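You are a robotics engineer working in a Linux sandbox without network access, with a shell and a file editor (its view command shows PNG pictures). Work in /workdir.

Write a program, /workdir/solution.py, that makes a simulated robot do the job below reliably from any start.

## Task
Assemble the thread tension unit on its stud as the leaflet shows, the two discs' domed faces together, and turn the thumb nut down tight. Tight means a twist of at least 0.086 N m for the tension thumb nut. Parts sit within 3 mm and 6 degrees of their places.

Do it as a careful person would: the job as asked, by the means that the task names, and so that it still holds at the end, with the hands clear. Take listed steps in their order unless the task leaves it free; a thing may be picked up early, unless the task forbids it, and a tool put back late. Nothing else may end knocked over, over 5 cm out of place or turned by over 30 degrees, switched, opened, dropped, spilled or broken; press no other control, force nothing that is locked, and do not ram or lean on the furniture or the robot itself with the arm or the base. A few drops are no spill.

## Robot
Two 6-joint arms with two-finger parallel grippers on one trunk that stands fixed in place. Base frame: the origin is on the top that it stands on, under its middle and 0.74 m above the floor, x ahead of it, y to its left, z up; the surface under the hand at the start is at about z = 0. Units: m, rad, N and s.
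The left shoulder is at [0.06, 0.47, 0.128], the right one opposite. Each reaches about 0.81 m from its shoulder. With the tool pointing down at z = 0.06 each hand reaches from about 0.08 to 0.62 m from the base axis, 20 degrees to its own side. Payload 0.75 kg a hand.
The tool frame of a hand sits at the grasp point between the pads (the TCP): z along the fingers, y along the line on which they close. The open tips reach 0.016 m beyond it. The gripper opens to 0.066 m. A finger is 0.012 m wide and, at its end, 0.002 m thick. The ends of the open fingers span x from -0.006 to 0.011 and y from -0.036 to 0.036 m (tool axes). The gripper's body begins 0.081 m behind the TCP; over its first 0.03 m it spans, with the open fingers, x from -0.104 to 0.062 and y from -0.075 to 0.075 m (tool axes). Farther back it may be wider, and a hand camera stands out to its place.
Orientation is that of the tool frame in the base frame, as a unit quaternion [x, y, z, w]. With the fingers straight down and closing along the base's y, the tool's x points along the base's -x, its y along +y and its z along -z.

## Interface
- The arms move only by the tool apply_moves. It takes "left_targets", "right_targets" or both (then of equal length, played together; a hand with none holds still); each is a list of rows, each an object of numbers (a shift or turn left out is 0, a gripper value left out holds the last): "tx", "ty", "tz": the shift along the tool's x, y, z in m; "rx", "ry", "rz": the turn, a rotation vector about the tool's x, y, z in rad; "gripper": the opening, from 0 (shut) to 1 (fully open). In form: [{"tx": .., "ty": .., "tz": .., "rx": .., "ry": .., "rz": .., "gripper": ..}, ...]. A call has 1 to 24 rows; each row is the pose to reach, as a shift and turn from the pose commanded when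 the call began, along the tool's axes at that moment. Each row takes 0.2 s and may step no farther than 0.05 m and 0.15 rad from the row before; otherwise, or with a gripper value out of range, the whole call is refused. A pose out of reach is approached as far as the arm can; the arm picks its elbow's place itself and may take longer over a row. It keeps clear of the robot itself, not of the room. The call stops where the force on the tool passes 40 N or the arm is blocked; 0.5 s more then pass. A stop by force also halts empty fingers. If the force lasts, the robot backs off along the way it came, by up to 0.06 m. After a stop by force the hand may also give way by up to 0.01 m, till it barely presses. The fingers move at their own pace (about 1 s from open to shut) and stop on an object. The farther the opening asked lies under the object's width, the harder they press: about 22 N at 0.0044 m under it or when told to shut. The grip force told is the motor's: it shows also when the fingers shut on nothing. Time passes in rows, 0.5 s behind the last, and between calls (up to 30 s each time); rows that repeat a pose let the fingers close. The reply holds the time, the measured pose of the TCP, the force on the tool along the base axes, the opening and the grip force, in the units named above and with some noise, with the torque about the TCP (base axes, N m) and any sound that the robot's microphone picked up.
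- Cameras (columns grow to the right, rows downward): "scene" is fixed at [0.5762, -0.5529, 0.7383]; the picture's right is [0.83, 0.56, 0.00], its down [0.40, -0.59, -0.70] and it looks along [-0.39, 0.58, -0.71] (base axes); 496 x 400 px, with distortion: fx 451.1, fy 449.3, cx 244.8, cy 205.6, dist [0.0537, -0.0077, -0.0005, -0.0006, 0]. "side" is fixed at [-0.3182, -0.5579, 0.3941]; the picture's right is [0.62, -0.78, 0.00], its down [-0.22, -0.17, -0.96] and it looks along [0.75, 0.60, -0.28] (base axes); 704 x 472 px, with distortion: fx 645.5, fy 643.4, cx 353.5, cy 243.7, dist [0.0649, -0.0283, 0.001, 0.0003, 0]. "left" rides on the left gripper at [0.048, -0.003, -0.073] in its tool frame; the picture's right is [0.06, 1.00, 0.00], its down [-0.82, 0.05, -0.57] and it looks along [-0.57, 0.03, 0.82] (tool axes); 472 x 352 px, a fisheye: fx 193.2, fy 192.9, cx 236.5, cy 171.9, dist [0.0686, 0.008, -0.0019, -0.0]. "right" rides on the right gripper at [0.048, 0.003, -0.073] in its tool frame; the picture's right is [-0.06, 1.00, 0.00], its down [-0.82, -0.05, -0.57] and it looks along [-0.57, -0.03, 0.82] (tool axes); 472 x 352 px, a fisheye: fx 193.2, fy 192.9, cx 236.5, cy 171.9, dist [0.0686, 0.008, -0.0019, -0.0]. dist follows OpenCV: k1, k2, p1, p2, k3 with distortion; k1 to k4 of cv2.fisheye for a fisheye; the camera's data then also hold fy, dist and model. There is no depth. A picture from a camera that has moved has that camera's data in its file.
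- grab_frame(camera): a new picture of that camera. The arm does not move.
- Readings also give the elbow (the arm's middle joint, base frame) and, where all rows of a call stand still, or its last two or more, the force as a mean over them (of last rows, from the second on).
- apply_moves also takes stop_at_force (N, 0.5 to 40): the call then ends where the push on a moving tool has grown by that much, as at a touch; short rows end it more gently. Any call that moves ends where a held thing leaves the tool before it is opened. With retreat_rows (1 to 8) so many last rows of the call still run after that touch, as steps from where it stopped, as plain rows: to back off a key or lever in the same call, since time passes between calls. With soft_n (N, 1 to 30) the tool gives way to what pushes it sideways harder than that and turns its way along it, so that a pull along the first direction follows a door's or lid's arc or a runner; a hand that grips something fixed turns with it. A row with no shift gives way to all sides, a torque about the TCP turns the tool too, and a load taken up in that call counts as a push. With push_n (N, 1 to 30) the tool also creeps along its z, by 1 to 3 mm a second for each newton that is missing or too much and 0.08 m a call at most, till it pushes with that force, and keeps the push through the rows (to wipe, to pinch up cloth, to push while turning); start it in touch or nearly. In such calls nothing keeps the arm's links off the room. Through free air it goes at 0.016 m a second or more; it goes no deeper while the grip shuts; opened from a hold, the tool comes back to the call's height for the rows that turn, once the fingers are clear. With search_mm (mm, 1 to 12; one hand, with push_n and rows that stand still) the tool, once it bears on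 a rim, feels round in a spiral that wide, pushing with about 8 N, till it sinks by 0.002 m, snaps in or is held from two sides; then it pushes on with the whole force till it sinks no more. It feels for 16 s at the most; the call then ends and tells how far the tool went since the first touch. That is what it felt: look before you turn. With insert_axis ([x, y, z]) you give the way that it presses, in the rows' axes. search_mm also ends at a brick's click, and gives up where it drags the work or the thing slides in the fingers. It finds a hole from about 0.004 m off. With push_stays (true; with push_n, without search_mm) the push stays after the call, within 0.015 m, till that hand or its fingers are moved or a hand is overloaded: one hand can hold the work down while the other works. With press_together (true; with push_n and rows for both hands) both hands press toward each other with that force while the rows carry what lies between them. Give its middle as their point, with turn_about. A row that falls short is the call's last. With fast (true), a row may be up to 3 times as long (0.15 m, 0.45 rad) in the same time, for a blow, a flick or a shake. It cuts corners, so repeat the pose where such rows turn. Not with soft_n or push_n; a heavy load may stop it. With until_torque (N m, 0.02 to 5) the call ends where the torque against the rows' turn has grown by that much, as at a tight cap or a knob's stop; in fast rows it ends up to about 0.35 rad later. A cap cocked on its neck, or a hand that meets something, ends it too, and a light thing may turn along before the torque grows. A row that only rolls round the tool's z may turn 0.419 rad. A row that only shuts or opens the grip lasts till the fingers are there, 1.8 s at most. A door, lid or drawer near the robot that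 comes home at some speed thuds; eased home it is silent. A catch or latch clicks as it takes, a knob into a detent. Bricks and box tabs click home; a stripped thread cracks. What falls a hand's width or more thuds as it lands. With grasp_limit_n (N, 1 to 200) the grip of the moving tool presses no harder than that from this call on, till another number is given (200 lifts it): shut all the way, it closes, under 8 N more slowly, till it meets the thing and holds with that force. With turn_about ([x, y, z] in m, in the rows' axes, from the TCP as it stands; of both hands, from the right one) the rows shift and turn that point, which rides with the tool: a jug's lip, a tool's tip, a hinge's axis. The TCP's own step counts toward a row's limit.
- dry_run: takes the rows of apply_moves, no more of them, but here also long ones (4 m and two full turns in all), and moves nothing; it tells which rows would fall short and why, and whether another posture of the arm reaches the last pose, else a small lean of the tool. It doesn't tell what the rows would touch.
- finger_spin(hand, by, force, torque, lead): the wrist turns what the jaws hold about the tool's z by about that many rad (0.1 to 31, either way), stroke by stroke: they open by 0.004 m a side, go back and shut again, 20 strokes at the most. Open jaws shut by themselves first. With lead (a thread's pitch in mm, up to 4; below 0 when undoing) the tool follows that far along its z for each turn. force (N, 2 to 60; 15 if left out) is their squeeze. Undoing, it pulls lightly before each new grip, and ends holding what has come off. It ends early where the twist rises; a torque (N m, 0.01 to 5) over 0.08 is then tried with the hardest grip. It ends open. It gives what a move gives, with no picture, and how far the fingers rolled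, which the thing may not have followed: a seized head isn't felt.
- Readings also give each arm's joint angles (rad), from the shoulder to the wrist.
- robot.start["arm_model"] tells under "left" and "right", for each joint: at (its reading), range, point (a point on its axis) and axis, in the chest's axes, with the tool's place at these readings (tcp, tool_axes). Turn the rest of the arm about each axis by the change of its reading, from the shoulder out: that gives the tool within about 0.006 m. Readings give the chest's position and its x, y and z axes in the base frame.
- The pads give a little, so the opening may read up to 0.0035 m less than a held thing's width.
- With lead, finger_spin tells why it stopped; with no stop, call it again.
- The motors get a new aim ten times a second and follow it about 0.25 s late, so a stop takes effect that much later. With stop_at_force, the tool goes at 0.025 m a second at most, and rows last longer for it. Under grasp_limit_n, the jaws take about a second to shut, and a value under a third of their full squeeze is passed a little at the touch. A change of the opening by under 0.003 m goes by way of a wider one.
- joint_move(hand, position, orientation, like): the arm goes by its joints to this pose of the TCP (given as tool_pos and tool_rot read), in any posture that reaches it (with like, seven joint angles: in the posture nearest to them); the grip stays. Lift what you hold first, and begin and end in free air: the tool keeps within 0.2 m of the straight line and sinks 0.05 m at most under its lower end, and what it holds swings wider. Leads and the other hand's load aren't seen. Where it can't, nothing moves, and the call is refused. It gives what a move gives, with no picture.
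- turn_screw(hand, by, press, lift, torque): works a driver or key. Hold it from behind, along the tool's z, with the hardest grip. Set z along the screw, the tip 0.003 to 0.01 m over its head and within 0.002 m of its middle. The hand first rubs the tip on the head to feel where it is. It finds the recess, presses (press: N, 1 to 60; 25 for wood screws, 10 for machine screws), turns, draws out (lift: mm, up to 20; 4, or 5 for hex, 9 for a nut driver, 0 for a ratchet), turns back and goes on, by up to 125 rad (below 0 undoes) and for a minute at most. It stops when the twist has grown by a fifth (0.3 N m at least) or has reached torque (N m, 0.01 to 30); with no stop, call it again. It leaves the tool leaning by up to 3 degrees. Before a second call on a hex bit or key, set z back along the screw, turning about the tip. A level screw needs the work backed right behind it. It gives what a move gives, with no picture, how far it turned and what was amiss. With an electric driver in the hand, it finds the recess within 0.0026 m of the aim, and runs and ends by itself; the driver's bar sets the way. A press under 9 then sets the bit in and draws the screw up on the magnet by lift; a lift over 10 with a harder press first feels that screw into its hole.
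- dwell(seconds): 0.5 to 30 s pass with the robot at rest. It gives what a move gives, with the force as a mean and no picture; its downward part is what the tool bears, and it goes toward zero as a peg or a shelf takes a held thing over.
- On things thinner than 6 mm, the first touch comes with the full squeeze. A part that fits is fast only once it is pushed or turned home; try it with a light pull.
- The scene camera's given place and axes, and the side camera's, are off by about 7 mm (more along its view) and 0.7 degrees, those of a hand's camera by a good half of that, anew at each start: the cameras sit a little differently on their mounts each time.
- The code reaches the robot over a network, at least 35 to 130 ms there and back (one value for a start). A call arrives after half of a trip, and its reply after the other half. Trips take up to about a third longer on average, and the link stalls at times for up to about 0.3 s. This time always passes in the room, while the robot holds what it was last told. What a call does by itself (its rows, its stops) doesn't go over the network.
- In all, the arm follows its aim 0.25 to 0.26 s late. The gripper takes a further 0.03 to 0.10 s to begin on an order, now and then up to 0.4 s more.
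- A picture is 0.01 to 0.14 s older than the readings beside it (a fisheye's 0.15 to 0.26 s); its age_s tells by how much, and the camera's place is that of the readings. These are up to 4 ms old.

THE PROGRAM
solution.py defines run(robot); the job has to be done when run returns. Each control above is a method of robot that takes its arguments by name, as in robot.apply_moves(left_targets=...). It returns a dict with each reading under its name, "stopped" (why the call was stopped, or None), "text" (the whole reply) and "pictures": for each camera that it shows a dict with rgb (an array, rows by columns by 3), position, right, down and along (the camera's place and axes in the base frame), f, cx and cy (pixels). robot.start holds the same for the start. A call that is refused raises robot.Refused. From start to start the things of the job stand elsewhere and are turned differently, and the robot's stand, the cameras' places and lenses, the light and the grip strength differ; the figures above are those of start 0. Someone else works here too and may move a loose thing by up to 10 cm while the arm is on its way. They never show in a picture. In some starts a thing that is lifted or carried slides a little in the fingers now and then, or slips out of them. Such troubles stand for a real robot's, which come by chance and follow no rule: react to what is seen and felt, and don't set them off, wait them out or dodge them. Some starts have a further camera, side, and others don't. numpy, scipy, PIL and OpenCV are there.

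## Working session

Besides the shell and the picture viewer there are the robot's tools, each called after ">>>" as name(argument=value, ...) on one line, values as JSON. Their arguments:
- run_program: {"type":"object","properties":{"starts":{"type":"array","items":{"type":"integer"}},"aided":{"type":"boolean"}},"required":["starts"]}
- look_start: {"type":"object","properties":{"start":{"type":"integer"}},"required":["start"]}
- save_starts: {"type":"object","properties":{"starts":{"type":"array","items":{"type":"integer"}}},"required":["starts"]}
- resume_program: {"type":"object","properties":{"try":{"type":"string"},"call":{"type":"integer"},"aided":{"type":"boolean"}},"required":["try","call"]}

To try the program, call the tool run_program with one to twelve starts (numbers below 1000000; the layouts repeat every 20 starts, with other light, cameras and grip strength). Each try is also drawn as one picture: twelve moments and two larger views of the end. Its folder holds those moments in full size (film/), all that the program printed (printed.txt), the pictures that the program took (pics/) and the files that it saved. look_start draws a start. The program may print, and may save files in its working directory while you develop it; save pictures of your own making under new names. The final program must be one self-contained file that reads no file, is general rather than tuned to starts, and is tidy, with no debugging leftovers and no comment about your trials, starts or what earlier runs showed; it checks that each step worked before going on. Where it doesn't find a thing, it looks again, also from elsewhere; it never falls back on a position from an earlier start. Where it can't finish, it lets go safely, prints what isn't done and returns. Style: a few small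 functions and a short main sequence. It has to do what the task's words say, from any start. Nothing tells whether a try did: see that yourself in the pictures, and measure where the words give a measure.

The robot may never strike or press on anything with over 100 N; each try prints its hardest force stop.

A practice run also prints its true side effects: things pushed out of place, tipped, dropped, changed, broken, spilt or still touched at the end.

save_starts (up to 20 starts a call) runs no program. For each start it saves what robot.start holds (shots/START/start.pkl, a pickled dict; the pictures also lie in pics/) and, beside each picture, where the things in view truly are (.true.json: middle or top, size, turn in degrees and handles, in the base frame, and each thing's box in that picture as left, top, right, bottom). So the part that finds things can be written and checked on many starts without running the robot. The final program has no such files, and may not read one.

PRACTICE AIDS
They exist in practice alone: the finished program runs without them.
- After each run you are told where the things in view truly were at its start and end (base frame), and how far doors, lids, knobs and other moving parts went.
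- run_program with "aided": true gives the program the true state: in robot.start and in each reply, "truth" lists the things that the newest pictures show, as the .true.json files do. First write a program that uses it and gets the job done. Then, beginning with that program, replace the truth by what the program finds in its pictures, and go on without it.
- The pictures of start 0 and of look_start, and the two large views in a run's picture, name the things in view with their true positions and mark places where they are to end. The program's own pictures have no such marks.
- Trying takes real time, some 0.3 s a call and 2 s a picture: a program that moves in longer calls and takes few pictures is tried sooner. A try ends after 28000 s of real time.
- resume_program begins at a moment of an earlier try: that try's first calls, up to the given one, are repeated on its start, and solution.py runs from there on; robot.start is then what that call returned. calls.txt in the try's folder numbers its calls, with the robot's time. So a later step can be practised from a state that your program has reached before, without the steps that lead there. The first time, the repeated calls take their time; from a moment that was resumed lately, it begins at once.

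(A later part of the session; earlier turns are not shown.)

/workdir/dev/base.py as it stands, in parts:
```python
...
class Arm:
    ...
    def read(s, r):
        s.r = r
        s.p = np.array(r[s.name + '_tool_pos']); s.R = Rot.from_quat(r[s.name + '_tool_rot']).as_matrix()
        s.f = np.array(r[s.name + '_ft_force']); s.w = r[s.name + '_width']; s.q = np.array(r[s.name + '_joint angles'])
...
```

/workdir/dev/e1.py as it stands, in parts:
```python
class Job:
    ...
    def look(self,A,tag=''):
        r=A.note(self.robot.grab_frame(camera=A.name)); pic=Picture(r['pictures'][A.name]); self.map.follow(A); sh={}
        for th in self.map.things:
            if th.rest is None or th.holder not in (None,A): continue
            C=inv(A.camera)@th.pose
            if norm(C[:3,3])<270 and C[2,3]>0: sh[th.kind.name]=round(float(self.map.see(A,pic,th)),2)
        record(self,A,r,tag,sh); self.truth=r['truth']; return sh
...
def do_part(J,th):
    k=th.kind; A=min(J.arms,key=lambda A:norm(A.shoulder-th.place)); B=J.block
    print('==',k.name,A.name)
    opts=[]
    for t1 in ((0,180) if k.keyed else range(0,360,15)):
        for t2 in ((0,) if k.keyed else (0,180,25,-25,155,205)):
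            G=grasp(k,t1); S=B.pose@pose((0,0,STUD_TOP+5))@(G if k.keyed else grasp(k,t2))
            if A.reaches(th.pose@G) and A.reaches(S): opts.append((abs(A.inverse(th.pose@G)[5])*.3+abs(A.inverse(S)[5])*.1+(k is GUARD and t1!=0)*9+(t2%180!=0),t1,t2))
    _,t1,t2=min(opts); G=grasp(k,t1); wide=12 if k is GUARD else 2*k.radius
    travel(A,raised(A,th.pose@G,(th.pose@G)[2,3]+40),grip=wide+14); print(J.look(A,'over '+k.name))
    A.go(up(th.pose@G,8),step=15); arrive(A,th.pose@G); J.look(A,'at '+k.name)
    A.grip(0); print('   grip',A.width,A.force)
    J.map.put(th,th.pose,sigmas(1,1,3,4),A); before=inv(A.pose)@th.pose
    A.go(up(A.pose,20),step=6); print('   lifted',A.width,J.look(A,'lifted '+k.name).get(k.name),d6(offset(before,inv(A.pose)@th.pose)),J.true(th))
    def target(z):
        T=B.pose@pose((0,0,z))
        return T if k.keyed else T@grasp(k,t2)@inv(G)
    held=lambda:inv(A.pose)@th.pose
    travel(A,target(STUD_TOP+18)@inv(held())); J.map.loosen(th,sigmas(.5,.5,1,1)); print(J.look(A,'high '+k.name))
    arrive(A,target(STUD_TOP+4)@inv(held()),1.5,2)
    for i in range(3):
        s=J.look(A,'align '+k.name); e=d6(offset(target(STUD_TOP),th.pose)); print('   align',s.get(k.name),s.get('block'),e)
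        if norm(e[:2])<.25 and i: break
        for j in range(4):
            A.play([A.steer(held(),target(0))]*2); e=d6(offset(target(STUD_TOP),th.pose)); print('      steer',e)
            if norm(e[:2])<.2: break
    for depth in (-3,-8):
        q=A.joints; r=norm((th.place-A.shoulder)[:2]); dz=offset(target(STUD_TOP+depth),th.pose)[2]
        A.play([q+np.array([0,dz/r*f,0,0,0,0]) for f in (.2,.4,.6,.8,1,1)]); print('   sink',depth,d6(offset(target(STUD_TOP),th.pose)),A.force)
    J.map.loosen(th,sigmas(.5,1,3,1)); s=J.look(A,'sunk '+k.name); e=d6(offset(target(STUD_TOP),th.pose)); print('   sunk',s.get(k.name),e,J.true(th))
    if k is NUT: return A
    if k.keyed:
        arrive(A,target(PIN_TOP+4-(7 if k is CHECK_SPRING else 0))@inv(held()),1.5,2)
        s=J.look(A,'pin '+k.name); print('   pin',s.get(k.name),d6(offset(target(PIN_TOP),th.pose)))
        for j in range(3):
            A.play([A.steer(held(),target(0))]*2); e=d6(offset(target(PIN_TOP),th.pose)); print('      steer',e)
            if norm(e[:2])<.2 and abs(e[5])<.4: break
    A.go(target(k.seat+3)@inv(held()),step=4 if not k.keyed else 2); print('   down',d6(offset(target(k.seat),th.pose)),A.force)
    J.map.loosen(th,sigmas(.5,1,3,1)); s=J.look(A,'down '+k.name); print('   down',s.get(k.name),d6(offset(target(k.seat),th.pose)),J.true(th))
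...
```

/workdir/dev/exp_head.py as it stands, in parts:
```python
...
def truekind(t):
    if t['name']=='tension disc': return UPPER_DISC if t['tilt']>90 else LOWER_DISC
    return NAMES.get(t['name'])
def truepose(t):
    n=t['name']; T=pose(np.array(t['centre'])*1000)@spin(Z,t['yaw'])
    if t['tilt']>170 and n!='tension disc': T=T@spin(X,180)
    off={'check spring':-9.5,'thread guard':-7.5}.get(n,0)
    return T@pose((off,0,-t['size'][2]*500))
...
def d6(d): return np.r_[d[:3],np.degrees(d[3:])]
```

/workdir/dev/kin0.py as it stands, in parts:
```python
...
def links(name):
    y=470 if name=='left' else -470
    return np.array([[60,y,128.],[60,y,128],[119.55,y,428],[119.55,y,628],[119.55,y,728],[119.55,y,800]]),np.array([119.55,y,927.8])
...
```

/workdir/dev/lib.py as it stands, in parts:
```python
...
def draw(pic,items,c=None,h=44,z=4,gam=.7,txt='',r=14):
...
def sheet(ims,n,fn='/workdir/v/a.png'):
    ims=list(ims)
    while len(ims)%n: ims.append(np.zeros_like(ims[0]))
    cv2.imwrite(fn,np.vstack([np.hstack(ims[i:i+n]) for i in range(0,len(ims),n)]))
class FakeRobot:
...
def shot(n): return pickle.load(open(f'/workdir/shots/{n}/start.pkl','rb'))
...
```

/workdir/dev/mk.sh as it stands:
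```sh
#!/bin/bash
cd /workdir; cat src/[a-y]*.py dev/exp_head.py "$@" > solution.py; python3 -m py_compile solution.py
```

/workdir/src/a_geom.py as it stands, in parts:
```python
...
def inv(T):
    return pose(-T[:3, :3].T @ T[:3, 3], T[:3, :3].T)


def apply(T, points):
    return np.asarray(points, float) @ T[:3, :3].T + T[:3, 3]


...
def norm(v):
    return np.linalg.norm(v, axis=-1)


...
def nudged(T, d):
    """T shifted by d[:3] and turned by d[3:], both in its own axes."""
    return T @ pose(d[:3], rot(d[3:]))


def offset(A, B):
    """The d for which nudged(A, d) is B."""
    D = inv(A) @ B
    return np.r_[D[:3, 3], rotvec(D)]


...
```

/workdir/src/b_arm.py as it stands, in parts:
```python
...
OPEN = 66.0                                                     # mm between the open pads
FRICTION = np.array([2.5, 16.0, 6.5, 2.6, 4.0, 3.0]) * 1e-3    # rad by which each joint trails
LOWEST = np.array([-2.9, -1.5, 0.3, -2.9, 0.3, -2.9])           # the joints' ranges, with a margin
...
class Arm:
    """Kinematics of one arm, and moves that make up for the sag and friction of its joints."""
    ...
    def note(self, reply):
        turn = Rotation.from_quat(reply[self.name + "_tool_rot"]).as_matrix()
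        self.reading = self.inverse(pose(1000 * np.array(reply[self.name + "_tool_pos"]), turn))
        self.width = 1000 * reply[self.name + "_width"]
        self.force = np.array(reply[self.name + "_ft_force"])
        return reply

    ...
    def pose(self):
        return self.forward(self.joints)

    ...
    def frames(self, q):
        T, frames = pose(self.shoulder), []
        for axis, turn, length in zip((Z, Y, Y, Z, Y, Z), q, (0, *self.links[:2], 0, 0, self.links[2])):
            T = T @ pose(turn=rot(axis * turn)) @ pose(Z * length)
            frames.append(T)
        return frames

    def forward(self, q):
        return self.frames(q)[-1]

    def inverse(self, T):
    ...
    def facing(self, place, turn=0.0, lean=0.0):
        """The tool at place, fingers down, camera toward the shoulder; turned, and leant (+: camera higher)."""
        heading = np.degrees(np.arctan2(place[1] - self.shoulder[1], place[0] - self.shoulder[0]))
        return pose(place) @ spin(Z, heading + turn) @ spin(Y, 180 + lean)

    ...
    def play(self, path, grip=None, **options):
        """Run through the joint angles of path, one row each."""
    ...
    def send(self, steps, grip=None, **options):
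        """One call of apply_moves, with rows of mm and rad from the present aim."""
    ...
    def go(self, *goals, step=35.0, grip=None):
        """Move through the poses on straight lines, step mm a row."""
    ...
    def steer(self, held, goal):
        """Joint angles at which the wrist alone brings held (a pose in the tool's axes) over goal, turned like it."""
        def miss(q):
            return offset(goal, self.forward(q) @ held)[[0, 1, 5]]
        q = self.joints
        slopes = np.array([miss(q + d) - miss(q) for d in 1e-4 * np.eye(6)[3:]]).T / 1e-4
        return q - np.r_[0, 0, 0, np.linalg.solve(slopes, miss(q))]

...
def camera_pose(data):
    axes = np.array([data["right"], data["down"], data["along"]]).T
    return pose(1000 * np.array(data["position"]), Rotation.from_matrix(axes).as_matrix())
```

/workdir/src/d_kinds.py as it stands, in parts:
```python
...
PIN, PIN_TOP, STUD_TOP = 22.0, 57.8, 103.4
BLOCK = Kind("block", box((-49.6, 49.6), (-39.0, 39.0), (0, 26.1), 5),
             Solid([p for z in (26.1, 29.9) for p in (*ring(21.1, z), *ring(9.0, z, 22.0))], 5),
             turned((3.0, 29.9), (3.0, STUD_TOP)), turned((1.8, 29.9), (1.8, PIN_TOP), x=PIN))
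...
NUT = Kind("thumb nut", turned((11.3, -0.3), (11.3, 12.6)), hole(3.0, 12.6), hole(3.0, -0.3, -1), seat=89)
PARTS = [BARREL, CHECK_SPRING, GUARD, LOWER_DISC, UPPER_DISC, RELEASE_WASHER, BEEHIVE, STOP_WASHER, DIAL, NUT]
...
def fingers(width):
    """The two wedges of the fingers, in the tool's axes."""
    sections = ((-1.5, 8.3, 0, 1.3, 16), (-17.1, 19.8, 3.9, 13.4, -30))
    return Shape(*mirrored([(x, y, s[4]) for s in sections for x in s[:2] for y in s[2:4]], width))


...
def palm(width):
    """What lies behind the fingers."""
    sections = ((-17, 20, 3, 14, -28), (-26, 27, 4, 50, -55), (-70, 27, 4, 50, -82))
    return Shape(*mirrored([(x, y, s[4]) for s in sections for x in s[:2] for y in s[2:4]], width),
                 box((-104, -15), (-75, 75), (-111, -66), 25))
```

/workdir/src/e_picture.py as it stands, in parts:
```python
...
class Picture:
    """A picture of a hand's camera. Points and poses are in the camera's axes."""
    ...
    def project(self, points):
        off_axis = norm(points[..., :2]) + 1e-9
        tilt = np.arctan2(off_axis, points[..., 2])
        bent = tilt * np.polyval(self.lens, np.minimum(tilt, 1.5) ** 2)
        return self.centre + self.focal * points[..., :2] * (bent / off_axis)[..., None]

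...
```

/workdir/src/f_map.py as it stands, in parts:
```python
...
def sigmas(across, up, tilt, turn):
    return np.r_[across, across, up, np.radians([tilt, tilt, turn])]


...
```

>>> run_program(starts=[2], aided=true)

```text
start 2: the program crashed; ended at 12 s after 6 calls; force stops 0; side effects: none; picture: runs/010_start2/film.png
truly, at the start (base frame, m): tension stud block middle [0.268, 0.015, 0.064], turned -79.0 degrees; spring barrel middle [0.42, 0.147, 0.021], turned -115.0 degrees; check spring middle [0.274, 0.205, 0.025], turned 0.0 degrees; thread guard middle [0.237, 0.355, 0.019], turned -163.0 degrees; tension disc middle [0.355, 0.14, 0.023], turned -90.0 degrees; tension disc middle [0.355, 0.22, 0.023], turned -90.0 degrees; release washer middle [0.265, -0.145, 0.023], turned -90.0 degrees; beehive spring middle [0.356, -0.118, 0.019], turned -92.0 degrees; stop washer middle [0.265, -0.3, 0.023], turned -90.0 degrees; numbered dial middle [0.355, -0.16, 0.018], turned -90.0 degrees; tension thumb nut middle [0.396, -0.008, 0.019], turned 76.0 degrees; tension unit board middle [0.35, -0.01, 0.014], turned -90.0 degrees; tension unit leaflet middle [0.616, 0.001, 0.133], turned -90.0 degrees; red t-shirt middle [0.315, 0.526, 0.036]; cream mending basket middle [0.31, 0.524, 0.03], turned -90.0 degrees
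truly, at the end (base frame, m): tension stud block middle [0.268, 0.015, 0.064], turned -79.0 degrees; spring barrel middle [0.42, 0.147, 0.021], turned -115.0 degrees; check spring middle [0.274, 0.205, 0.025], turned 0.0 degrees; thread guard middle [0.237, 0.355, 0.019], turned -163.0 degrees; tension disc middle [0.355, 0.14, 0.023], turned -90.0 degrees; tension disc middle [0.355, 0.22, 0.023], turned -90.0 degrees; release washer middle [0.265, -0.145, 0.023], turned -90.0 degrees; beehive spring middle [0.356, -0.118, 0.019], turned -92.0 degrees; stop washer middle [0.265, -0.3, 0.023], turned -90.0 degrees; numbered dial middle [0.355, -0.16, 0.018], turned -90.0 degrees; tension thumb nut middle [0.396, -0.008, 0.019], turned 76.0 degrees; tension unit board middle [0.35, -0.01, 0.014], turned -90.0 degrees; blue shorts middle [0.296, -0.545, 0.031]; grey mending basket middle [0.31, -0.544, 0.03], turned -90.0 degrees; tension unit leaflet middle [0.616, 0.001, 0.133], turned -90.0 degrees
Traceback (most recent call last):
  File "solution.py", line 686, in run
    travel(A,upright(A,p,turn,lean)); print(J.look(A,'survey'))
                                            ~~~~~~^^^^^^^^^^^^
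  File "solution.py", line 605, in look
    r=A.note(self.robot.grab_frame(camera=A.name)); pic=Picture(r['pictures'][A.name]); self.map.follow(A); sh={}
  File "solution.py", line 99, in note
    turn = Rotation.from_quat(reply[self.name + "_tool_rot"]).as_matrix()
                              ~~~~~^^^^^^^^^^^^^^^^^^^^^^^^^
KeyError: 'left_tool_rot'
```

```bash
cd /workdir; python3 - <<'E'
s=open('dev/e1.py').read()
s=s.replace("r=A.note(self.robot.grab_frame(camera=A.name)); pic","r=self.robot.grab_frame(camera=A.name); A.reading=A.inverse(camera_pose(r['pictures'][A.name])@inv(A.mount)); pic")
open('dev/e1.py','w').write(s)
E
dev/mk.sh dev/e1.py
```

```text
(no output)
```

>>> run_program(starts=[2], aided=true)

```text
start 2: the program crashed; ended at 92 s after 57 calls; force stops 1, the hardest at 46 N; side effects: tn base is still touched; picture: runs/011_start2/film.png
truly, at the start (base frame, m): tension stud block middle [0.268, 0.015, 0.064], turned -79.0 degrees; spring barrel middle [0.42, 0.147, 0.021], turned -115.0 degrees; check spring middle [0.274, 0.205, 0.025], turned 0.0 degrees; thread guard middle [0.237, 0.355, 0.019], turned -163.0 degrees; tension disc middle [0.355, 0.14, 0.023], turned -90.0 degrees; tension disc middle [0.355, 0.22, 0.023], turned -90.0 degrees; release washer middle [0.265, -0.145, 0.023], turned -90.0 degrees; beehive spring middle [0.356, -0.118, 0.019], turned -92.0 degrees; stop washer middle [0.265, -0.3, 0.023], turned -90.0 degrees; numbered dial middle [0.355, -0.16, 0.018], turned -90.0 degrees; tension thumb nut middle [0.396, -0.008, 0.019], turned 76.0 degrees; tension unit board middle [0.35, -0.01, 0.014], turned -90.0 degrees; tension unit leaflet middle [0.616, 0.001, 0.133], turned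 -90.0 degrees; red t-shirt middle [0.315, 0.526, 0.036]; cream mending basket middle [0.31, 0.524, 0.03], turned -90.0 degrees
truly, at the end (base frame, m): tension stud block middle [0.268, 0.015, 0.064], turned -79.0 degrees; spring barrel middle [0.396, 0.1, 0.021], turned -120.0 degrees; check spring middle [0.274, 0.205, 0.025], turned 0.0 degrees; thread guard middle [0.237, 0.355, 0.019], turned -163.0 degrees; tension disc middle [0.355, 0.14, 0.023], turned -90.0 degrees; tension disc middle [0.355, 0.22, 0.023], turned -90.0 degrees; release washer middle [0.265, -0.145, 0.023], turned -90.0 degrees; beehive spring middle [0.356, -0.118, 0.019], turned -92.0 degrees; stop washer middle [0.265, -0.3, 0.023], turned -90.0 degrees; numbered dial middle [0.355, -0.16, 0.018], turned -90.0 degrees; tension thumb nut middle [0.396, -0.008, 0.019], turned 76.0 degrees; tension unit board middle [0.35, -0.01, 0.014], turned -90.0 degrees; blue shorts middle [0.296, -0.545, 0.031]; grey mending basket middle [0.31, -0.544, 0.03], turned -90.0 degrees; tension unit leaflet middle [0.616, 0.001, 0.133], turned -90.0 degrees
  7.34 -0.09 -0.14 -0.15]
== spring barrel left
{'block': 0.91, 'spring barrel': 0.0, 'check spring': 0.0, 'lower disc': 0.98, 'upper disc': 0.0, 'thumb nut': 0.0}
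   arrive 3 [-0.53 -0.17 -0.36]
   grip 0.1 [ 0.9 -0.3 -1.1]
   lifted 0.1 0.0 [ 0.  0.  0.  0.  0. -0.] [([0.396, 0.1, 0.021], -120.0, 0)]
{'block': 0.94, 'spring barrel': 0.0, 'check spring': 0.0, 'lower disc': 0.71, 'thumb nut': 0.68}
   arrive 2 [ 0.36 -0.16  1.88]
   align 0.0 0.88 [ 0.75 -0.03  6.17  0.29 -0.06 -0.03]
      steer [-1.36  0.88  5.03  0.23  0.33  0.04]
      steer [-0.3  -0.36  4.82 -0.03  0.08  0.04]
      steer [ 0.   -0.26  4.99  0.02 -0.03  0.03]
      steer [-0.06 -0.08  5.19  0.12  0.02  0.03]
   align 0.0 0.89 [ 1.06 -0.37  5.43  0.24 -0.19 -0.03]
      steer [-0.84  1.04  5.39  0.28  0.19  0.04]
      steer [ 0.16  0.41  5.17  0.13 -0.01  0.04]
      steer [-0.24  0.27  5.18  0.12 -0.01  0.04]
      steer [-0.15  0.23  5.08  0.12 -0.01  0.03]
   align 0.0 0.91 [ 0.94 -0.16  5.56  0.3  -0.06 -0.03]
      steer [-1.5   1.24  5.23  0.28  0.46  0.04]
      steer [0.02 0.64 5.15 0.22 0.05 0.03]
      steer [0.08 0.46 5.16 0.11 0.   0.03]
      steer [0.04 0.37 5.26 0.11 0.   0.03]
   sink -3 [-0.27  0.22 -1.74 -0.7   0.12  0.01] [-1.7  2.5  0.6]
   sink -8 [-0.29  0.38 -1.91 -0.86  0.17  0.02] [-3.9  7.2  5.1]
   sunk 0.0 [ 0.79 -0.08 -1.34 -0.64  0.01 -0.07] [([0.396, 0.1, 0.021], -120.0, 0)]
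Traceback (most recent call last):
  File "solution.py", line 692, in run
    last=do_part(J,th)
  File "solution.py", line 673, in do_part
    A.go(target(k.seat+3)@inv(held()),step=4 if not k.keyed else 2); print('   down',d6(offset(target(k.seat),th.pose)),A.force)
    ~~~~^^^^^^^^^^^^^^^^^^^^^^^^^^^^^^^^^^^^^^^^^^^^^^^^^^^^^^^^^^^
  File "solution.py", line 206, in go
    self.play(path, grip)
    ~~~~~~~~~^^^^^^^^^^^^
  File "solution.py", line 162, in play
    reply = self.send([offset(self.aim, T) for T in aims[first:first + 24]], grip, **options)
  File "solution.py", line 173, in send
    raise Trouble(f"the {self.name} arm was stopped: {reply['stopped']}")
<run_path>.Trouble: the left arm was stopped: stopped in row 11 (left hand): the force on the tool passed its limit at 46 N (the readings are from after the stop); the commanded pose is now the measured one
```

```bash
cd /workdir; cat > dev/e2.py <<'E'
def run(robot):
    A=Arm(robot,'left'); R=Arm(robot,'right'); R.go(R.facing([230,-300,200]))
    def cam():
        r=robot.grab_frame(camera=A.name); return A.inverse(camera_pose(r['pictures'][A.name])@inv(A.mount))
    g=A.facing([280,40,160]); A.go(g); g=A.facing([280,40,145]); A.go(g,step=10); q0=A.reading.copy()
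    print('cam',(cam()-q0)*1e3); A.note(robot.dwell(seconds=.5)); print('dwell',(A.reading-q0)*1e3);print('cam',(cam()-q0)*1e3); A.note(robot.dwell(seconds=3)); print('dwell',(A.reading-q0)*1e3)
    qc=A.inverse(A.aim); print('cmd-read',(qc-A.reading)*1e3)
    def put(q,n=1):
        A.send([offset(A.aim,A.forward(q))]*n)
    reach=norm((A.frames(q0)[2][:3,3]-A.shoulder)[:2]); qc=A.reading+np.array([0,-4.5e-5*reach,-7.3e-3,0,0,0]); put(qc); print('relax',(A.reading-q0)*1e3)
    p0=A.pose[:3,3].copy(); Rr=A.pose[:3,:3].copy(); L=A.links[2]; print(A.links)
    for j in (4,3,0):
        o=[]; s=0
        for d in [1.5]*9+[-1.5]*14+[1.5]*6:
            s+=d; q=qc.copy(); q[j]+=s*1e-3*(.7 if j==0 else 1); put(q); v=(A.pose[:3,3]-p0)@Rr; o.append(f'{s:.1f}:{v[0 if j==4 else 1]:.1f}')
        print(j,' '.join(o)); put(qc); p0=A.pose[:3,3].copy()
    for j in (1,2):
        o=[]; s=0
        for d in [4]*2+[2]*14+[-4]*7+[-2]*14:
            s+=d; q=qc.copy(); q[j]+=s*1e-3*(.5 if j==2 else 1); put(q); v=(A.pose[:3,3]-p0)@Rr; o.append(f'{s:.0f}:{v[2]:.1f}/{v[0]:.1f}')
        print(j,' '.join(o)); put(qc); p0=A.pose[:3,3].copy()
E
dev/mk.sh dev/e2.py
```

```text
(no output)
```

>>> run_program(starts=[2], aided=true)

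```text
start 2: the program ran to its end; ended at 143 s after 176 calls; force stops 0; side effects: none; picture: runs/012_start2/film.png
truly, at the start (base frame, m): tension stud block middle [0.268, 0.015, 0.064], turned -79.0 degrees; spring barrel middle [0.42, 0.147, 0.021], turned -115.0 degrees; check spring middle [0.274, 0.205, 0.025], turned 0.0 degrees; thread guard middle [0.237, 0.355, 0.019], turned -163.0 degrees; tension disc middle [0.355, 0.14, 0.023], turned -90.0 degrees; tension disc middle [0.355, 0.22, 0.023], turned -90.0 degrees; release washer middle [0.265, -0.145, 0.023], turned -90.0 degrees; beehive spring middle [0.356, -0.118, 0.019], turned -92.0 degrees; stop washer middle [0.265, -0.3, 0.023], turned -90.0 degrees; numbered dial middle [0.355, -0.16, 0.018], turned -90.0 degrees; tension thumb nut middle [0.396, -0.008, 0.019], turned 76.0 degrees; tension unit board middle [0.35, -0.01, 0.014], turned -90.0 degrees; tension unit leaflet middle [0.616, 0.001, 0.133], turned -90.0 degrees; red t-shirt middle [0.315, 0.526, 0.036]; cream mending basket middle [0.31, 0.524, 0.03], turned -90.0 degrees
truly, at the end (base frame, m): tension stud block middle [0.268, 0.015, 0.064], turned -79.0 degrees; spring barrel middle [0.42, 0.147, 0.021], turned -115.0 degrees; check spring middle [0.274, 0.205, 0.025], turned 0.0 degrees; thread guard middle [0.237, 0.355, 0.019], turned -163.0 degrees; tension disc middle [0.355, 0.14, 0.023], turned -90.0 degrees; tension disc middle [0.355, 0.22, 0.023], turned -90.0 degrees; release washer middle [0.265, -0.145, 0.023], turned -90.0 degrees; beehive spring middle [0.356, -0.118, 0.019], turned -92.0 degrees; stop washer middle [0.265, -0.3, 0.023], turned -90.0 degrees; numbered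 dial middle [0.355, -0.16, 0.018], turned -90.0 degrees; tension thumb nut middle [0.396, -0.008, 0.019], turned 76.0 degrees; tension unit board middle [0.35, -0.01, 0.014], turned -90.0 degrees; blue shorts middle [0.296, -0.545, 0.031]; grey mending basket middle [0.31, -0.544, 0.03], turned -90.0 degrees; tension unit leaflet middle [0.616, 0.001, 0.133], turned -90.0 degrees
cam [-0.34 -3.37  4.79 -2.06 -4.2   1.19]
dwell [-0.09 -0.37  1.94  0.   -1.57 -0.09]
cam [-0.25 -3.1   5.84 -2.03 -4.57  1.24]
dwell [ 0.26  2.8   1.16 -0.39  0.49  0.29]
cmd-read [ 0.56 -2.42 -6.5  -2.51  0.09  3.45]
relax [ 0.35  2.46  1.71 -0.39  0.28  0.39]
[305.88 299.91 199.71]
4 1.5:-0.0 3.0:-0.0 4.5:-0.0 6.0:1.4 7.5:1.3 9.0:1.2 10.5:1.2 12.0:1.2 13.5:1.9 12.0:1.9 10.5:1.9 9.0:2.0 7.5:1.9 6.0:2.0 4.5:1.7 3.0:1.6 1.5:-0.5 0.0:-0.3 -1.5:-0.2 -3.0:-0.2 -4.5:-0.3 -6.0:-0.3 -7.5:-0.8 -6.0:-0.9 -4.5:-1.0 -3.0:-1.3 -1.5:-1.3 0.0:-1.2 1.5:-0.5
3 1.5:0.0 3.0:-0.1 4.5:-0.1 6.0:0.0 7.5:1.7 9.0:1.7 10.5:1.8 12.0:1.8 13.5:1.8 12.0:1.8 10.5:1.8 9.0:1.8 7.5:1.8 6.0:1.8 4.5:1.7 3.0:1.4 1.5:-0.0 0.0:0.0 -1.5:0.0 -3.0:0.0 -4.5:0.0 -6.0:-1.3 -7.5:-1.3 -6.0:-1.2 -4.5:-1.3 -3.0:-1.3 -1.5:-1.2 0.0:-1.1 1.5:0.4
0 1.5:-0.0 3.0:-0.0 4.5:0.0 6.0:0.0 7.5:1.3 9.0:1.3 10.5:2.2 12.0:2.4 13.5:2.6 12.0:2.6 10.5:2.7 9.0:2.7 7.5:2.7 6.0:2.7 4.5:1.6 3.0:1.4 1.5:1.4 0.0:0.3 -1.5:0.3 -3.0:-0.5 -4.5:-0.5 -6.0:-1.3 -7.5:-1.4 -6.0:-1.4 -4.5:-1.4 -3.0:-1.4 -1.5:-1.5 0.0:-1.3 1.5:-1.2
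1 4:0.0/0.3 8:-0.1/0.1 10:0.0/-0.1 12:0.1/0.4 14:0.1/0.3 16:0.2/0.3 18:0.4/-0.1 20:0.7/-0.3 22:4.6/0.5 24:4.8/0.4 26:4.9/0.3 28:5.3/0.0 30:5.5/-1.1 32:5.9/-1.1 34:9.2/-0.5 36:9.3/-0.5 32:9.5/-0.5 28:9.6/-0.7 24:9.9/-0.4 20:9.8/-0.1 16:9.9/-0.3 12:10.0/0.1 8:11.1/0.0 6:10.9/0.2 4:10.5/0.9 2:10.3/0.8 0:10.1/0.8 -2:9.9/0.7 -4:9.6/1.2 -6:8.7/-0.1 -8:8.5/0.0 -10:8.3/0.1 -12:7.9/0.2 -14:6.1/0.2 -16:5.8/0.2 -18:5.5/0.9 -20:5.1/0.9
2 4:-0.1/-0.0 8:-0.1/-0.4 10:0.0/-0.3 12:0.0/-0.1 14:0.0/-0.1 16:-0.0/0.0 18:-0.0/0.1 20:-0.0/0.1 22:1.0/0.8 24:1.5/1.2 26:1.6/1.4 28:2.0/1.7 30:2.1/1.9 32:2.1/2.0 34:2.1/2.0 36:2.1/2.0 32:1.9/2.2 28:1.9/2.2 24:1.7/2.6 20:1.5/2.5 16:0.3/1.4 12:0.3/1.3 8:-0.6/0.8 6:-0.8/0.8 4:-1.0/0.6 2:-3.5/-0.4 0:-3.7/-0.5 -2:-3.9/-1.9 -4:-3.9/-1.9 -6:-3.9/-1.9 -8:-3.9/-1.9 -10:-4.0/-1.9 -12:-4.1/-1.8 -14:-4.7/-1.8 -16:-4.9/-1.9 -18:-5.1/-2.0 -20:-6.3/-2.7
```

```bash
cd /workdir; cat > dev/r3.py <<'E'
exec(open('/workdir/dev/lib.py').read())
for a in ('left','right'):
    Ms=[Arm(FakeRobot(shot(n)),a).mount for n in range(20)]
    d=np.array([offset(inv(Ms[0]),inv(M)) for M in Ms])*[1,1,1,1e3,1e3,1e3]; print(d.std(0),d[2]-d.mean(0))
    print(inv(nudged(inv(Ms[0]),d.mean(0)/[1,1,1,1e3,1e3,1e3])).round(4).tolist())
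st=shot(2); print(st['left_tool_pos'],st['left_tool_rot'],{k:v for k,v in st['pictures']['left'].items() if k!='rgb'})
A=Arm(FakeRobot(st),'left'); q=A.inverse(A.facing([280,40,145])); print(offset(A.forward(q),A.forward(q+np.array([-0.25,-2.7,3.9,-2,-3,1.3])*1e-3))*[1,1,1,1e3,1e3,1e3])
log=pickle.load(open('runs/005_start0/log.pkl','rb')); A=Arm(FakeRobot(shot(0)),'left')
print(np.array([offset(pose(l['p']*1000,l['R']),camera_pose(l['pic'])@inv(A.mount))*[1,1,1,1e3,1e3,1e3] for l in log[:12]]))
E
python3 dev/r3.py
```

```text
[0.82 0.53 0.46 1.02 1.36 0.93] [-0.3  -0.69  0.02 -1.6  -2.41  1.6 ]
[[0.0598, -0.8168, -0.5737, 47.726], [0.9982, 0.049, 0.0343, -2.8368], [0.0001, -0.5748, 0.8183, -73.992], [0.0, 0.0, 0.0, 1.0]]
[0.29 0.35 0.23 1.3  1.53 0.7 ] [-0.21 -0.11 -0.32 -1.69 -3.21  0.75]
[[-0.0597, -0.817, -0.5736, 47.6971], [0.9982, -0.0484, -0.0349, 2.9114], [0.0008, -0.5747, 0.8184, -73.0162], [0.0, 0.0, 0.0, 1.0]]
[0.3187, 0.1542, 0.2346] [0.001, 1.0, 0.004, -0.003] {'position': array([0.27, 0.15, 0.31]), 'right': array([-0.06,  1.  ,  0.01]), 'down': array([0.82, 0.04, 0.57]), 'along': array([ 0.57,  0.04, -0.82]), 'f': 193.2, 'cx': 236.5, 'cy': 171.9, 'fy': 192.9, 'dist': array([ 0.07,  0.01, -0.  , -0.  ]), 'model': 'fisheye', 'age_s': 0.209}
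[ 0.33 -0.52 -0.14  1.99 -1.8   1.36]
[[-0.08 -0.69  0.08  1.   -1.9  -0.28]
 [-0.1  -0.15 -0.18 -1.18 -2.28 -0.5 ]
 [-0.28 -0.11 -0.26 -0.41 -0.61  0.49]
 [ 0.3  -0.27  0.5   0.6  -2.09  0.11]
 [ 0.19 -0.38 -0.2  -2.18 -1.27 -0.61]
 [-0.14 -0.71  0.15 -0.18 -1.43 -0.62]
 [-0.78 -0.43 -0.07 -0.38 -1.72 -0.08]
 [ 0.49 -0.18  0.32 -1.54 -0.36 -0.87]
 [-0.08 -0.58 -0.04  0.08 -2.2   0.53]
 [ 0.35 -0.61 -0.29 -1.13 -1.78 -1.35]
 [-0.75 -0.57 -0.14  0.69 -0.24  0.93]
 [ 0.42 -0.72  0.53  0.21 -1.17 -1.25]]
```

```bash
cd /workdir; cat > dev/r3.py <<'E'
exec(open('/workdir/dev/lib.py').read())
for n in range(10):
    st=shot(n); o=[]
    for a in ('left','right'):
        A=Arm(FakeRobot(st),a); m=st['arm_model'][a]
        o+=[A.mount[:3,3], (np.array(m['tcp'])+st['chest position']-st[a+'_tool_pos'])*1000]
    print(n,*o,st['chest position'],np.round(st['chest axes'][0],4).tolist(), st['pictures']['left']['position'].tolist())
print(st['text'][:1500])
print(open('runs/012_start2/calls.txt').read()[:900])
E
python3 dev/r3.py
```

```text
0 [ 48.25  -2.46 -74.14] [-0.1  0.1  0. ] [ 48.34   3.22 -72.74] [-0.2  0.  -0.1] [-0.0, 0.0002, 0.1281] [1.0, 0.0004, 0.0] [0.2956, 0.0841, 0.3072]
1 [ 47.29  -2.36 -73.75] [ 0.1  0.1 -0. ] [ 47.48   3.21 -73.25] [0.3 0.1 0.4] [0.0001, 0.0001, 0.1281] [1.0, 0.0, 0.0] [0.2848, 0.1222, 0.3076]
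2 [ 47.84  -2.1  -74.13] [ 0.5 -0.  -0.1] [ 47.68   3.11 -72.85] [0.4 0.  0. ] [0.0002, 0.0001, 0.128] [1.0, 0.0004, 0.0] [0.2713, 0.1516, 0.309]
3 [ 47.24  -3.26 -73.85] [-0.1  0.  -0.1] [ 47.83   2.46 -73.04] [-0.1 -0.2  0.2] [0.0, 0.0, 0.1281] [1.0, 0.0, 0.0] [0.2326, 0.0753, 0.3471]
4 [ 48.49  -3.1  -74.26] [ 0.3 -0.1 -0.1] [ 48.13   2.86 -73.24] [ 0.  -0.1  0.1] [0.0001, -0.0, 0.128] [1.0, 0.0004, 0.0] [0.2888, 0.1059, 0.3078]
5 [ 47.14  -2.5  -73.95] [ 0.1  0.  -0.1] [ 47.48   3.22 -72.75] [ 0.1 -0.1 -0.1] [-0.0, -0.0, 0.128] [1.0, 0.0, 0.0] [0.2978, 0.08, 0.3323]
6 [ 47.59  -3.8  -74.05] [-0.4  0.   0. ] [ 47.83   2.46 -73.03] [-0.3 -0.1  0.1] [-0.0002, 0.0001, 0.1281] [1.0, 0.0, 0.0] [0.277, 0.1401, 0.3602]
7 [ 47.79  -2.6  -74.16] [ 0.1 -0.  -0.1] [ 47.73   2.95 -73.23] [ 0.  -0.1 -0.1] [0.0001, -0.0001, 0.1278] [1.0, 0.0, 0.0] [0.234, 0.0685, 0.3417]
8 [ 47.4   -3.8  -74.46] [ 0.  -0.3  0. ] [ 47.53   2.45 -72.63] [ 0.  -0.2 -0.2] [0.0, -0.0001, 0.1279] [1.0, 0.0004, 0.0] [0.2753, 0.1431, 0.3088]
9 [ 47.05  -2.71 -74.06] [ 0.   0.4 -0.2] [ 47.33   2.85 -73.14] [0. 0. 0.] [0.0001, 0.0001, 0.1279] [1.0, 0.0, 0.0] [0.2273, 0.0929, 0.3552]
time: 0.0
left_tool_pos: [0.2739, 0.0965, 0.2809]
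left_tool_rot: [0.0, 1.0, 0.006, -0.003]
left_ft_force: [0.5, -0.5, 0.2]
left_wrist_torque: [-0.01, -0.04, -0.01]
left_width: 0.0663
left_gripper_force: 0.1
left_joint angles: [1.051, 0.297, 0.0, 0.993, 0.0, 1.866, 1.049]
left_elbow: [0.1312, 0.3438, 0.395]
right_tool_pos: [0.3193, -0.1529, 0.2344]
right_tool_rot: [-0.001, 1.0, -0.003, -0.003]
right_ft_force: [-0.2, -0.5, 0.3]
right_wrist_torque: [0.03, -0.02, -0.02]
right_width: 0.0661
right_gripper_force: 0.0
right_joint angles: [0.885, 0.182, 0.0, 1.318, 0.002, 1.655, 0.883]
right_elbow: [0.131, -0.3832, 0.409]
chest position: [0.0001, 0.0001, 0.1279]
chest axes: [[1.0, 0.0, 0.0], [0.0, 1.0, 0.0], [0.0, 0.0, 1.0]]
1 0.8 s joint_move
2 3.4 s apply_moves
3 4.1 s joint_move
4 6.9 s apply_moves
5 8.1 s apply_moves
6 8.2 s grab_frame
7 9.2 s dwell
8 9.3 s grab_frame
9 12.9 s dwell
10 13.7 s apply_moves
11 14.4 s apply_moves
12 15.2 s apply_moves
13 16.0 s apply_moves
14 16.8 s apply_moves
15 17.6 s apply_moves
16 18.4 s apply_moves
17 19.2 s apply_moves
18 20.0 s apply_moves
19 20.7 s apply_moves
20 21.5 s apply_moves
21 22.3 s apply_moves
22 23.1 s apply_moves
23 23.8 s apply_moves
24 24.6 s apply_moves
25 25.4 s apply_moves
26 26.1 s apply_moves
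27 26.9 s apply_moves
28 27.7 s apply_moves
29 28.5 s apply_moves
30 29.2 s apply_moves
31 30.0 s apply_moves
32 30.8 s apply_moves
33 31.5 s apply_moves
34 32.4 s apply_moves
35 33.2 s apply_moves
36 34.0 s apply_moves
37 34.7 s apply_moves
38 35.5 s apply_moves
39 36.3 s apply_moves
40 37.0 s apply_moves
41 37.8 s apply_moves
42 38.6 s apply_moves
43 39.4 s
```

```bash
cd /workdir; python3 - <<'E'
s=open('dev/e1.py').read()
s=s.replace(" A.reading=A.inverse(camera_pose(r['pictures'][A.name])@inv(A.mount));","")
s=s.replace("""print(J.look(A,'over '+k.name))
""","""s=J.look(A,'over '+k.name); print(s)
    if not s.get(k.name):
        J.map.put(th,[truepose(t) for t in J.truth if truekind(t) is k][0],sigmas(1,.3,.1,1)); return do_part(J,th)
""")
s=s.replace("print('   grip',A.width,A.force)","print('   grip',A.width,A.force); assert A.width>wide-5")
s=s.replace("    if k is NUT: return A","    assert e[2]<-4\n    if k is NUT: return A").replace("assert e[2]<-4","assert e[2]<-3 or k is NUT")
s=s.replace("""            A.play([A.steer(held(),target(0))]*2); e=d6(offset(target(STUD_TOP),th.pose)); print('      steer',e)
            if norm(e[:2])<.2: break""","""            if norm(e[:2])<.35: break
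            A.play([A.steer(held(),target(0))]*2); e=d6(offset(target(STUD_TOP),th.pose)); print('      steer',e)""").replace("for i in range(3):\n        s=J.look(A,'align","for i in range(2):\n        s=J.look(A,'align")
open('dev/e1.py','w').write(s)
s=open('src/b_arm.py').read()
s=s.replace("[2.5, 16.0, 6.5, 2.6, 4.0, 3.0]","[2.5, 16.0, 6.5, 2.6, 3.0, 3.0]")
open('src/b_arm.py','w').write(s)
E
dev/mk.sh dev/e1.py
```

```text
(no output)
```

>>> run_program(starts=[2], aided=true)

```text
start 2: the program crashed; ended at 199 s after 143 calls; force stops 0; side effects: tn disc is still touched; picture: runs/013_start2/film.png
truly, at the start (base frame, m): tension stud block middle [0.268, 0.015, 0.064], turned -79.0 degrees; spring barrel middle [0.42, 0.147, 0.021], turned -115.0 degrees; check spring middle [0.274, 0.205, 0.025], turned 0.0 degrees; thread guard middle [0.237, 0.355, 0.019], turned -163.0 degrees; tension disc middle [0.355, 0.14, 0.023], turned -90.0 degrees; tension disc middle [0.355, 0.22, 0.023], turned -90.0 degrees; release washer middle [0.265, -0.145, 0.023], turned -90.0 degrees; beehive spring middle [0.356, -0.118, 0.019], turned -92.0 degrees; stop washer middle [0.265, -0.3, 0.023], turned -90.0 degrees; numbered dial middle [0.355, -0.16, 0.018], turned -90.0 degrees; tension thumb nut middle [0.396, -0.008, 0.019], turned 76.0 degrees; tension unit board middle [0.35, -0.01, 0.014], turned -90.0 degrees; tension unit leaflet middle [0.616, 0.001, 0.133], turned -90.0 degrees; red t-shirt middle [0.315, 0.526, 0.036]; cream mending basket middle [0.31, 0.524, 0.03], turned -90.0 degrees
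truly, at the end (base frame, m): tension stud block middle [0.268, 0.015, 0.064], turned -79.0 degrees; spring barrel middle [0.268, 0.015, 0.052], turned -155.0 degrees; check spring middle [0.269, 0.006, 0.057], turned -79.0 degrees; thread guard middle [0.27, 0.008, 0.068], turned -79.0 degrees; tension disc middle [0.269, 0.014, 0.117], turned -110.0 degrees; tension disc middle [0.355, 0.22, 0.023], turned -90.0 degrees; release washer middle [0.265, -0.145, 0.023], turned -90.0 degrees; beehive spring middle [0.356, -0.118, 0.019], turned -92.0 degrees; stop washer middle [0.265, -0.3, 0.023], turned -90.0 degrees; numbered dial middle [0.355, -0.16, 0.018], turned -90.0 degrees; tension thumb nut middle [0.396, -0.008, 0.019], turned 76.0 degrees; tension unit board middle [0.35, -0.01, 0.014], turned -90.0 degrees; blue shorts middle [0.296, -0.545, 0.031]; grey mending basket middle [0.31, -0.544, 0.03], turned -90.0 degrees; tension unit leaflet middle [0.616, 0.001, 0.133], turned -90.0 degrees
 11.4 0.71 [-0.19  0.89  0.79  0.73 -0.09  0.08] [([0.238, 0.353, 0.04], -163.0, 0)]
{'block': 0.87, 'thread guard': 0.8, 'lower disc': 0.0, 'release washer': 0.0, 'thumb nut': 0.64}
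   arrive 2 [ 0.06  0.08 -1.88]
   align 0.79 0.86 [-0.12  0.27  2.45 -0.02  0.27 -0.08]
   align 0.78 0.87 [-0.11  0.27  2.59 -0.05  0.36 -0.03]
   sink -3 [ 0.49  0.75 -0.12 -0.05  0.36 -0.05] [1.2 0.7 3. ]
   sink -8 [-0.25  0.34 -8.61 -0.28  1.52 -0.08] [-3.9  7.9 -1.9]
   sunk 0.7 [-0.56  0.12 -7.04 -0.8   0.75  0.24] [([0.27, 0.007, 0.115], -79.0, 6)]
   arrive 2 [ 0.09  0.88 -3.31]
   pin 0.83 [-0.88  0.18  0.94 -0.36  0.84  0.36]
      steer [-0.29 -0.05  1.03 -0.38  0.68  0.19]
      steer [-0.19 -0.07  1.02 -0.38  0.68  0.19]
      steer [-0.21 -0.08  1.13 -0.38  0.68  0.03]
   down [-0.    0.09  1.54  0.07  0.31  0.  ] [ 3.4 -6.2 -0.3]
   down 0.75 [-0.16  0.01  2.22 -0.82  1.04  0.18] [([0.27, 0.007, 0.068], -80.0, 6)]
   after [([0.27, 0.008, 0.068], -79.0, 0)] [([0.268, 0.015, 0.064], -79.0, 0)]
== lower disc left
{'block': 0.76, 'lower disc': 0.84, 'upper disc': 1.0, 'thumb nut': 0.0}
   arrive 3 [-0.42  0.11 -0.65]
   grip 28.8 [ 1.5 -1.3  3.8]
   lifted 28.8 0.78 [ 0.52  0.01  0.86  0.93  0.3  -0.14] [([0.355, 0.14, 0.039], -90.0, 1)]
{'block': 0.84, 'lower disc': 0.65, 'thumb nut': 0.68}
   arrive 1 [ 0.42 -0.4   1.34]
   align 0.65 0.88 [ 0.2   0.45  5.58  0.08  0.35 -0.08]
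      steer [-0.53 -1.29  6.33 -0.37  0.5  -0.07]
      steer [0.12 0.39 6.38 0.09 0.35 0.09]
      steer [-0.1   0.51  6.5   0.1   0.47  0.09]
      steer [-0.01  0.56  6.5   0.1   0.47  0.09]
   align 0.75 0.89 [ 0.04  0.53  6.67 -0.01  0.5   0.02]
      steer [ 0.1   0.45  6.77 -0.01  0.5   0.02]
      steer [ 0.1   0.45  6.77 -0.01  0.5   0.02]
      steer [ 0.15  0.37  6.77 -0.01  0.5   0.02]
      steer [ 0.15  0.37  6.87 -0.01  0.5   0.02]
   sink -3 [-0.41  0.4   0.37 -0.67  1.   -0.16] [-4.2  6.1  2.1]
   sink -8 [-0.25  0.24  0.1  -0.88  1.14 -0.08] [-4.1  7.8  5.8]
   sunk 0.68 [-0.22  0.23  0.1  -0.82  0.5  -0.22] [([0.269, 0.014, 0.117], -110.0, 2)]
Traceback (most recent call last):
  File "solution.py", line 695, in run
    last=do_part(J,th)
  File "solution.py", line 668, in do_part
    assert e[2]<-3 or k is NUT
           ^^^^^^^^^^^^^^^^^^^
AssertionError
```

```bash
cd /workdir; grep -v "steer\|^{" runs/013_start2/printed.txt | head -48; cat > dev/v4.py <<'E'
exec(open('/workdir/dev/lib.py').read())
KN={k.name:k for k in [BLOCK]+PARTS}
def shot_of(l,h=70,z=2.5,c=None,only=None,over=True):
    pic=Picture(l['pic']); V=inv(l['cam']); w=round(l['w']); fs=[(fingers(w),V@l['tool']),(palm(w),V@l['tool'])]
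    items=[(KN[n].shape,V@T,fs+[(KN[m].shape,V@U) for m,(U,hh) in l['things'].items() if m!=n and (hh or m=='block')]) for n,(T,hd) in l['things'].items() if (only is None or n in only) and norm((V@T)[:3,3])<300]
    if c is None: c=pic.project(apply(V@l['tool'],[8,0,18]))
    return draw(pic,items if over else [],c=np.array(c,float),h=h,z=z,txt=l['tag'],r=11)
if __name__=='__main__':
    log=pickle.load(open(sys.argv[1]+'/log.pkl','rb')); import re
    sel=[l for l in log if re.search(sys.argv[2],l['tag'])]; h=float(sys.argv[3]) if len(sys.argv)>3 else 60
    sheet([shot_of(l,h,190/h,over=len(sys.argv)<5) for l in sel[-15:]],min(5,len(sel)))
E
python3 dev/v4.py runs/013_start2 'lifted|sunk|down|pin' 55
```

```text
[-0.17  0.46 -0.6   2.75  1.72  3.44 -2.88 -2.12  3.36 -0.13  0.18  0.08]
[ 0.23  0.34  0.11 -3.05  1.75  1.79 -0.48 -1.56  7.39 -0.2  -0.08 -0.13]
== spring barrel left
   arrive 2 [ 0.41 -0.35  0.37]
   grip 24.2 [ 0.5 -0.7  0.5]
   lifted 24.2 0.82 [-0.59  0.22 -0.01  0.74 -0.2  -0.16] [([0.42, 0.148, 0.036], -116.0, 1)]
   arrive 1 [ 0.69  0.42 -0.19]
   align 0.77 0.89 [-0.81 -0.16  3.63 -0.41  0.1   0.01]
   align 0.78 0.97 [-0.51  0.33  4.42 -0.33 -0.11  0.02]
   sink -3 [-0.22  0.12 -0.45 -0.89 -0.25  0.16] [-1.9  2.9  2.8]
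   sink -8 [ 0.14 -0.54 -6.56 -1.67 -0.24 -0.02] [-2.   3.2  0.6]
   sunk 0.68 [-0.04 -0.36 -6.66 -2.23  0.19  0.02] [([0.269, 0.014, 0.118], -154.0, 2)]
   down [ 0.11 -0.14  4.16 -0.35 -0.18 -0.08] [0.5 0.1 1. ]
   down 0.82 [-0.1   0.02  4.33 -0.15 -0.9   0.06] [([0.268, 0.015, 0.055], -155.0, 1)]
   after [([0.268, 0.015, 0.052], -155.0, 0)] [([0.268, 0.015, 0.064], -79.0, 0)]
== check spring left
   arrive 3 [ 0.16  0.09 -0.54]
   grip 14.4 [ 1.9 -2.3 -0.6]
   lifted 14.4 0.6 [ 0.15  0.69  0.17 -0.2   1.96 -0.67] [([0.274, 0.206, 0.044], 0.0, 0)]
   arrive 1 [0.69 0.23 1.04]
   align 0.57 0.92 [ 0.18  0.62  5.31 -0.01 -0.05 -0.27]
   align 0.59 0.97 [-0.04  0.06  5.01 -0.19  0.09 -0.15]
   sink -3 [-0.68  0.11 -4.17 -0.45  1.24 -0.11] [-3.4  6.9 -1.1]
   sink -8 [-1.38 -0.   -8.09 -0.49  1.81 -0.12] [-2.3  6.1 -1. ]
   sunk 0.64 [-1.03 -0.22 -8.56 -0.44  2.68 -0.34] [([0.269, 0.007, 0.112], -79.0, 1)]
   arrive 2 [-0.25  0.17 -4.53]
   pin 0.62 [-0.75  0.25 -7.59 -0.42  0.5   0.  ]
   down [ 0.04  0.09  3.31 -0.16 -0.17 -0.08] [ 1.  -1.   2.6]
   down 0.68 [-0.55 -0.28  3.02  0.05 -3.62  0.2 ] [([0.269, 0.006, 0.061], -78.0, 3)]
   after [([0.269, 0.006, 0.057], -79.0, 0)] [([0.268, 0.015, 0.064], -79.0, 0)]
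== thread guard left
   arrive 4 [ 1.01 -0.65  0.94]
   grip 11.4 [ 3.4 -2.4 -0.7]
   lifted 11.4 0.71 [-0.19  0.89  0.79  0.73 -0.09  0.08] [([0.238, 0.353, 0.04], -163.0, 0)]
   arrive 2 [ 0.06  0.08 -1.88]
   align 0.79 0.86 [-0.12  0.27  2.45 -0.02  0.27 -0.08]
   align 0.78 0.87 [-0.11  0.27  2.59 -0.05  0.36 -0.03]
   sink -3 [ 0.49  0.75 -0.12 -0.05  0.36 -0.05] [1.2 0.7 3. ]
   sink -8 [-0.25  0.34 -8.61 -0.28  1.52 -0.08] [-3.9  7.9 -1.9]
   sunk 0.7 [-0.56  0.12 -7.04 -0.8   0.75  0.24] [([0.27, 0.007, 0.115], -79.0, 6)]
   arrive 2 [ 0.09  0.88 -3.31]
   pin 0.83 [-0.88  0.18  0.94 -0.36  0.84  0.36]
   down [-0.    0.09  1.54  0.07  0.31  0.  ] [ 3.4 -6.2 -0.3]
   down 0.75 [-0.16  0.01  2.22 -0.82  1.04  0.18] [([0.27, 0.007, 0.068], -80.0, 6)]
   after [([0.27, 0.008, 0.068], -79.0, 0)] [([0.268, 0.015, 0.064], -79.0, 0)]
== lower disc left
   arrive 3 [-0.42  0.11 -0.65]
   grip 28.8 [ 1.5 -1.3  3.8]
```

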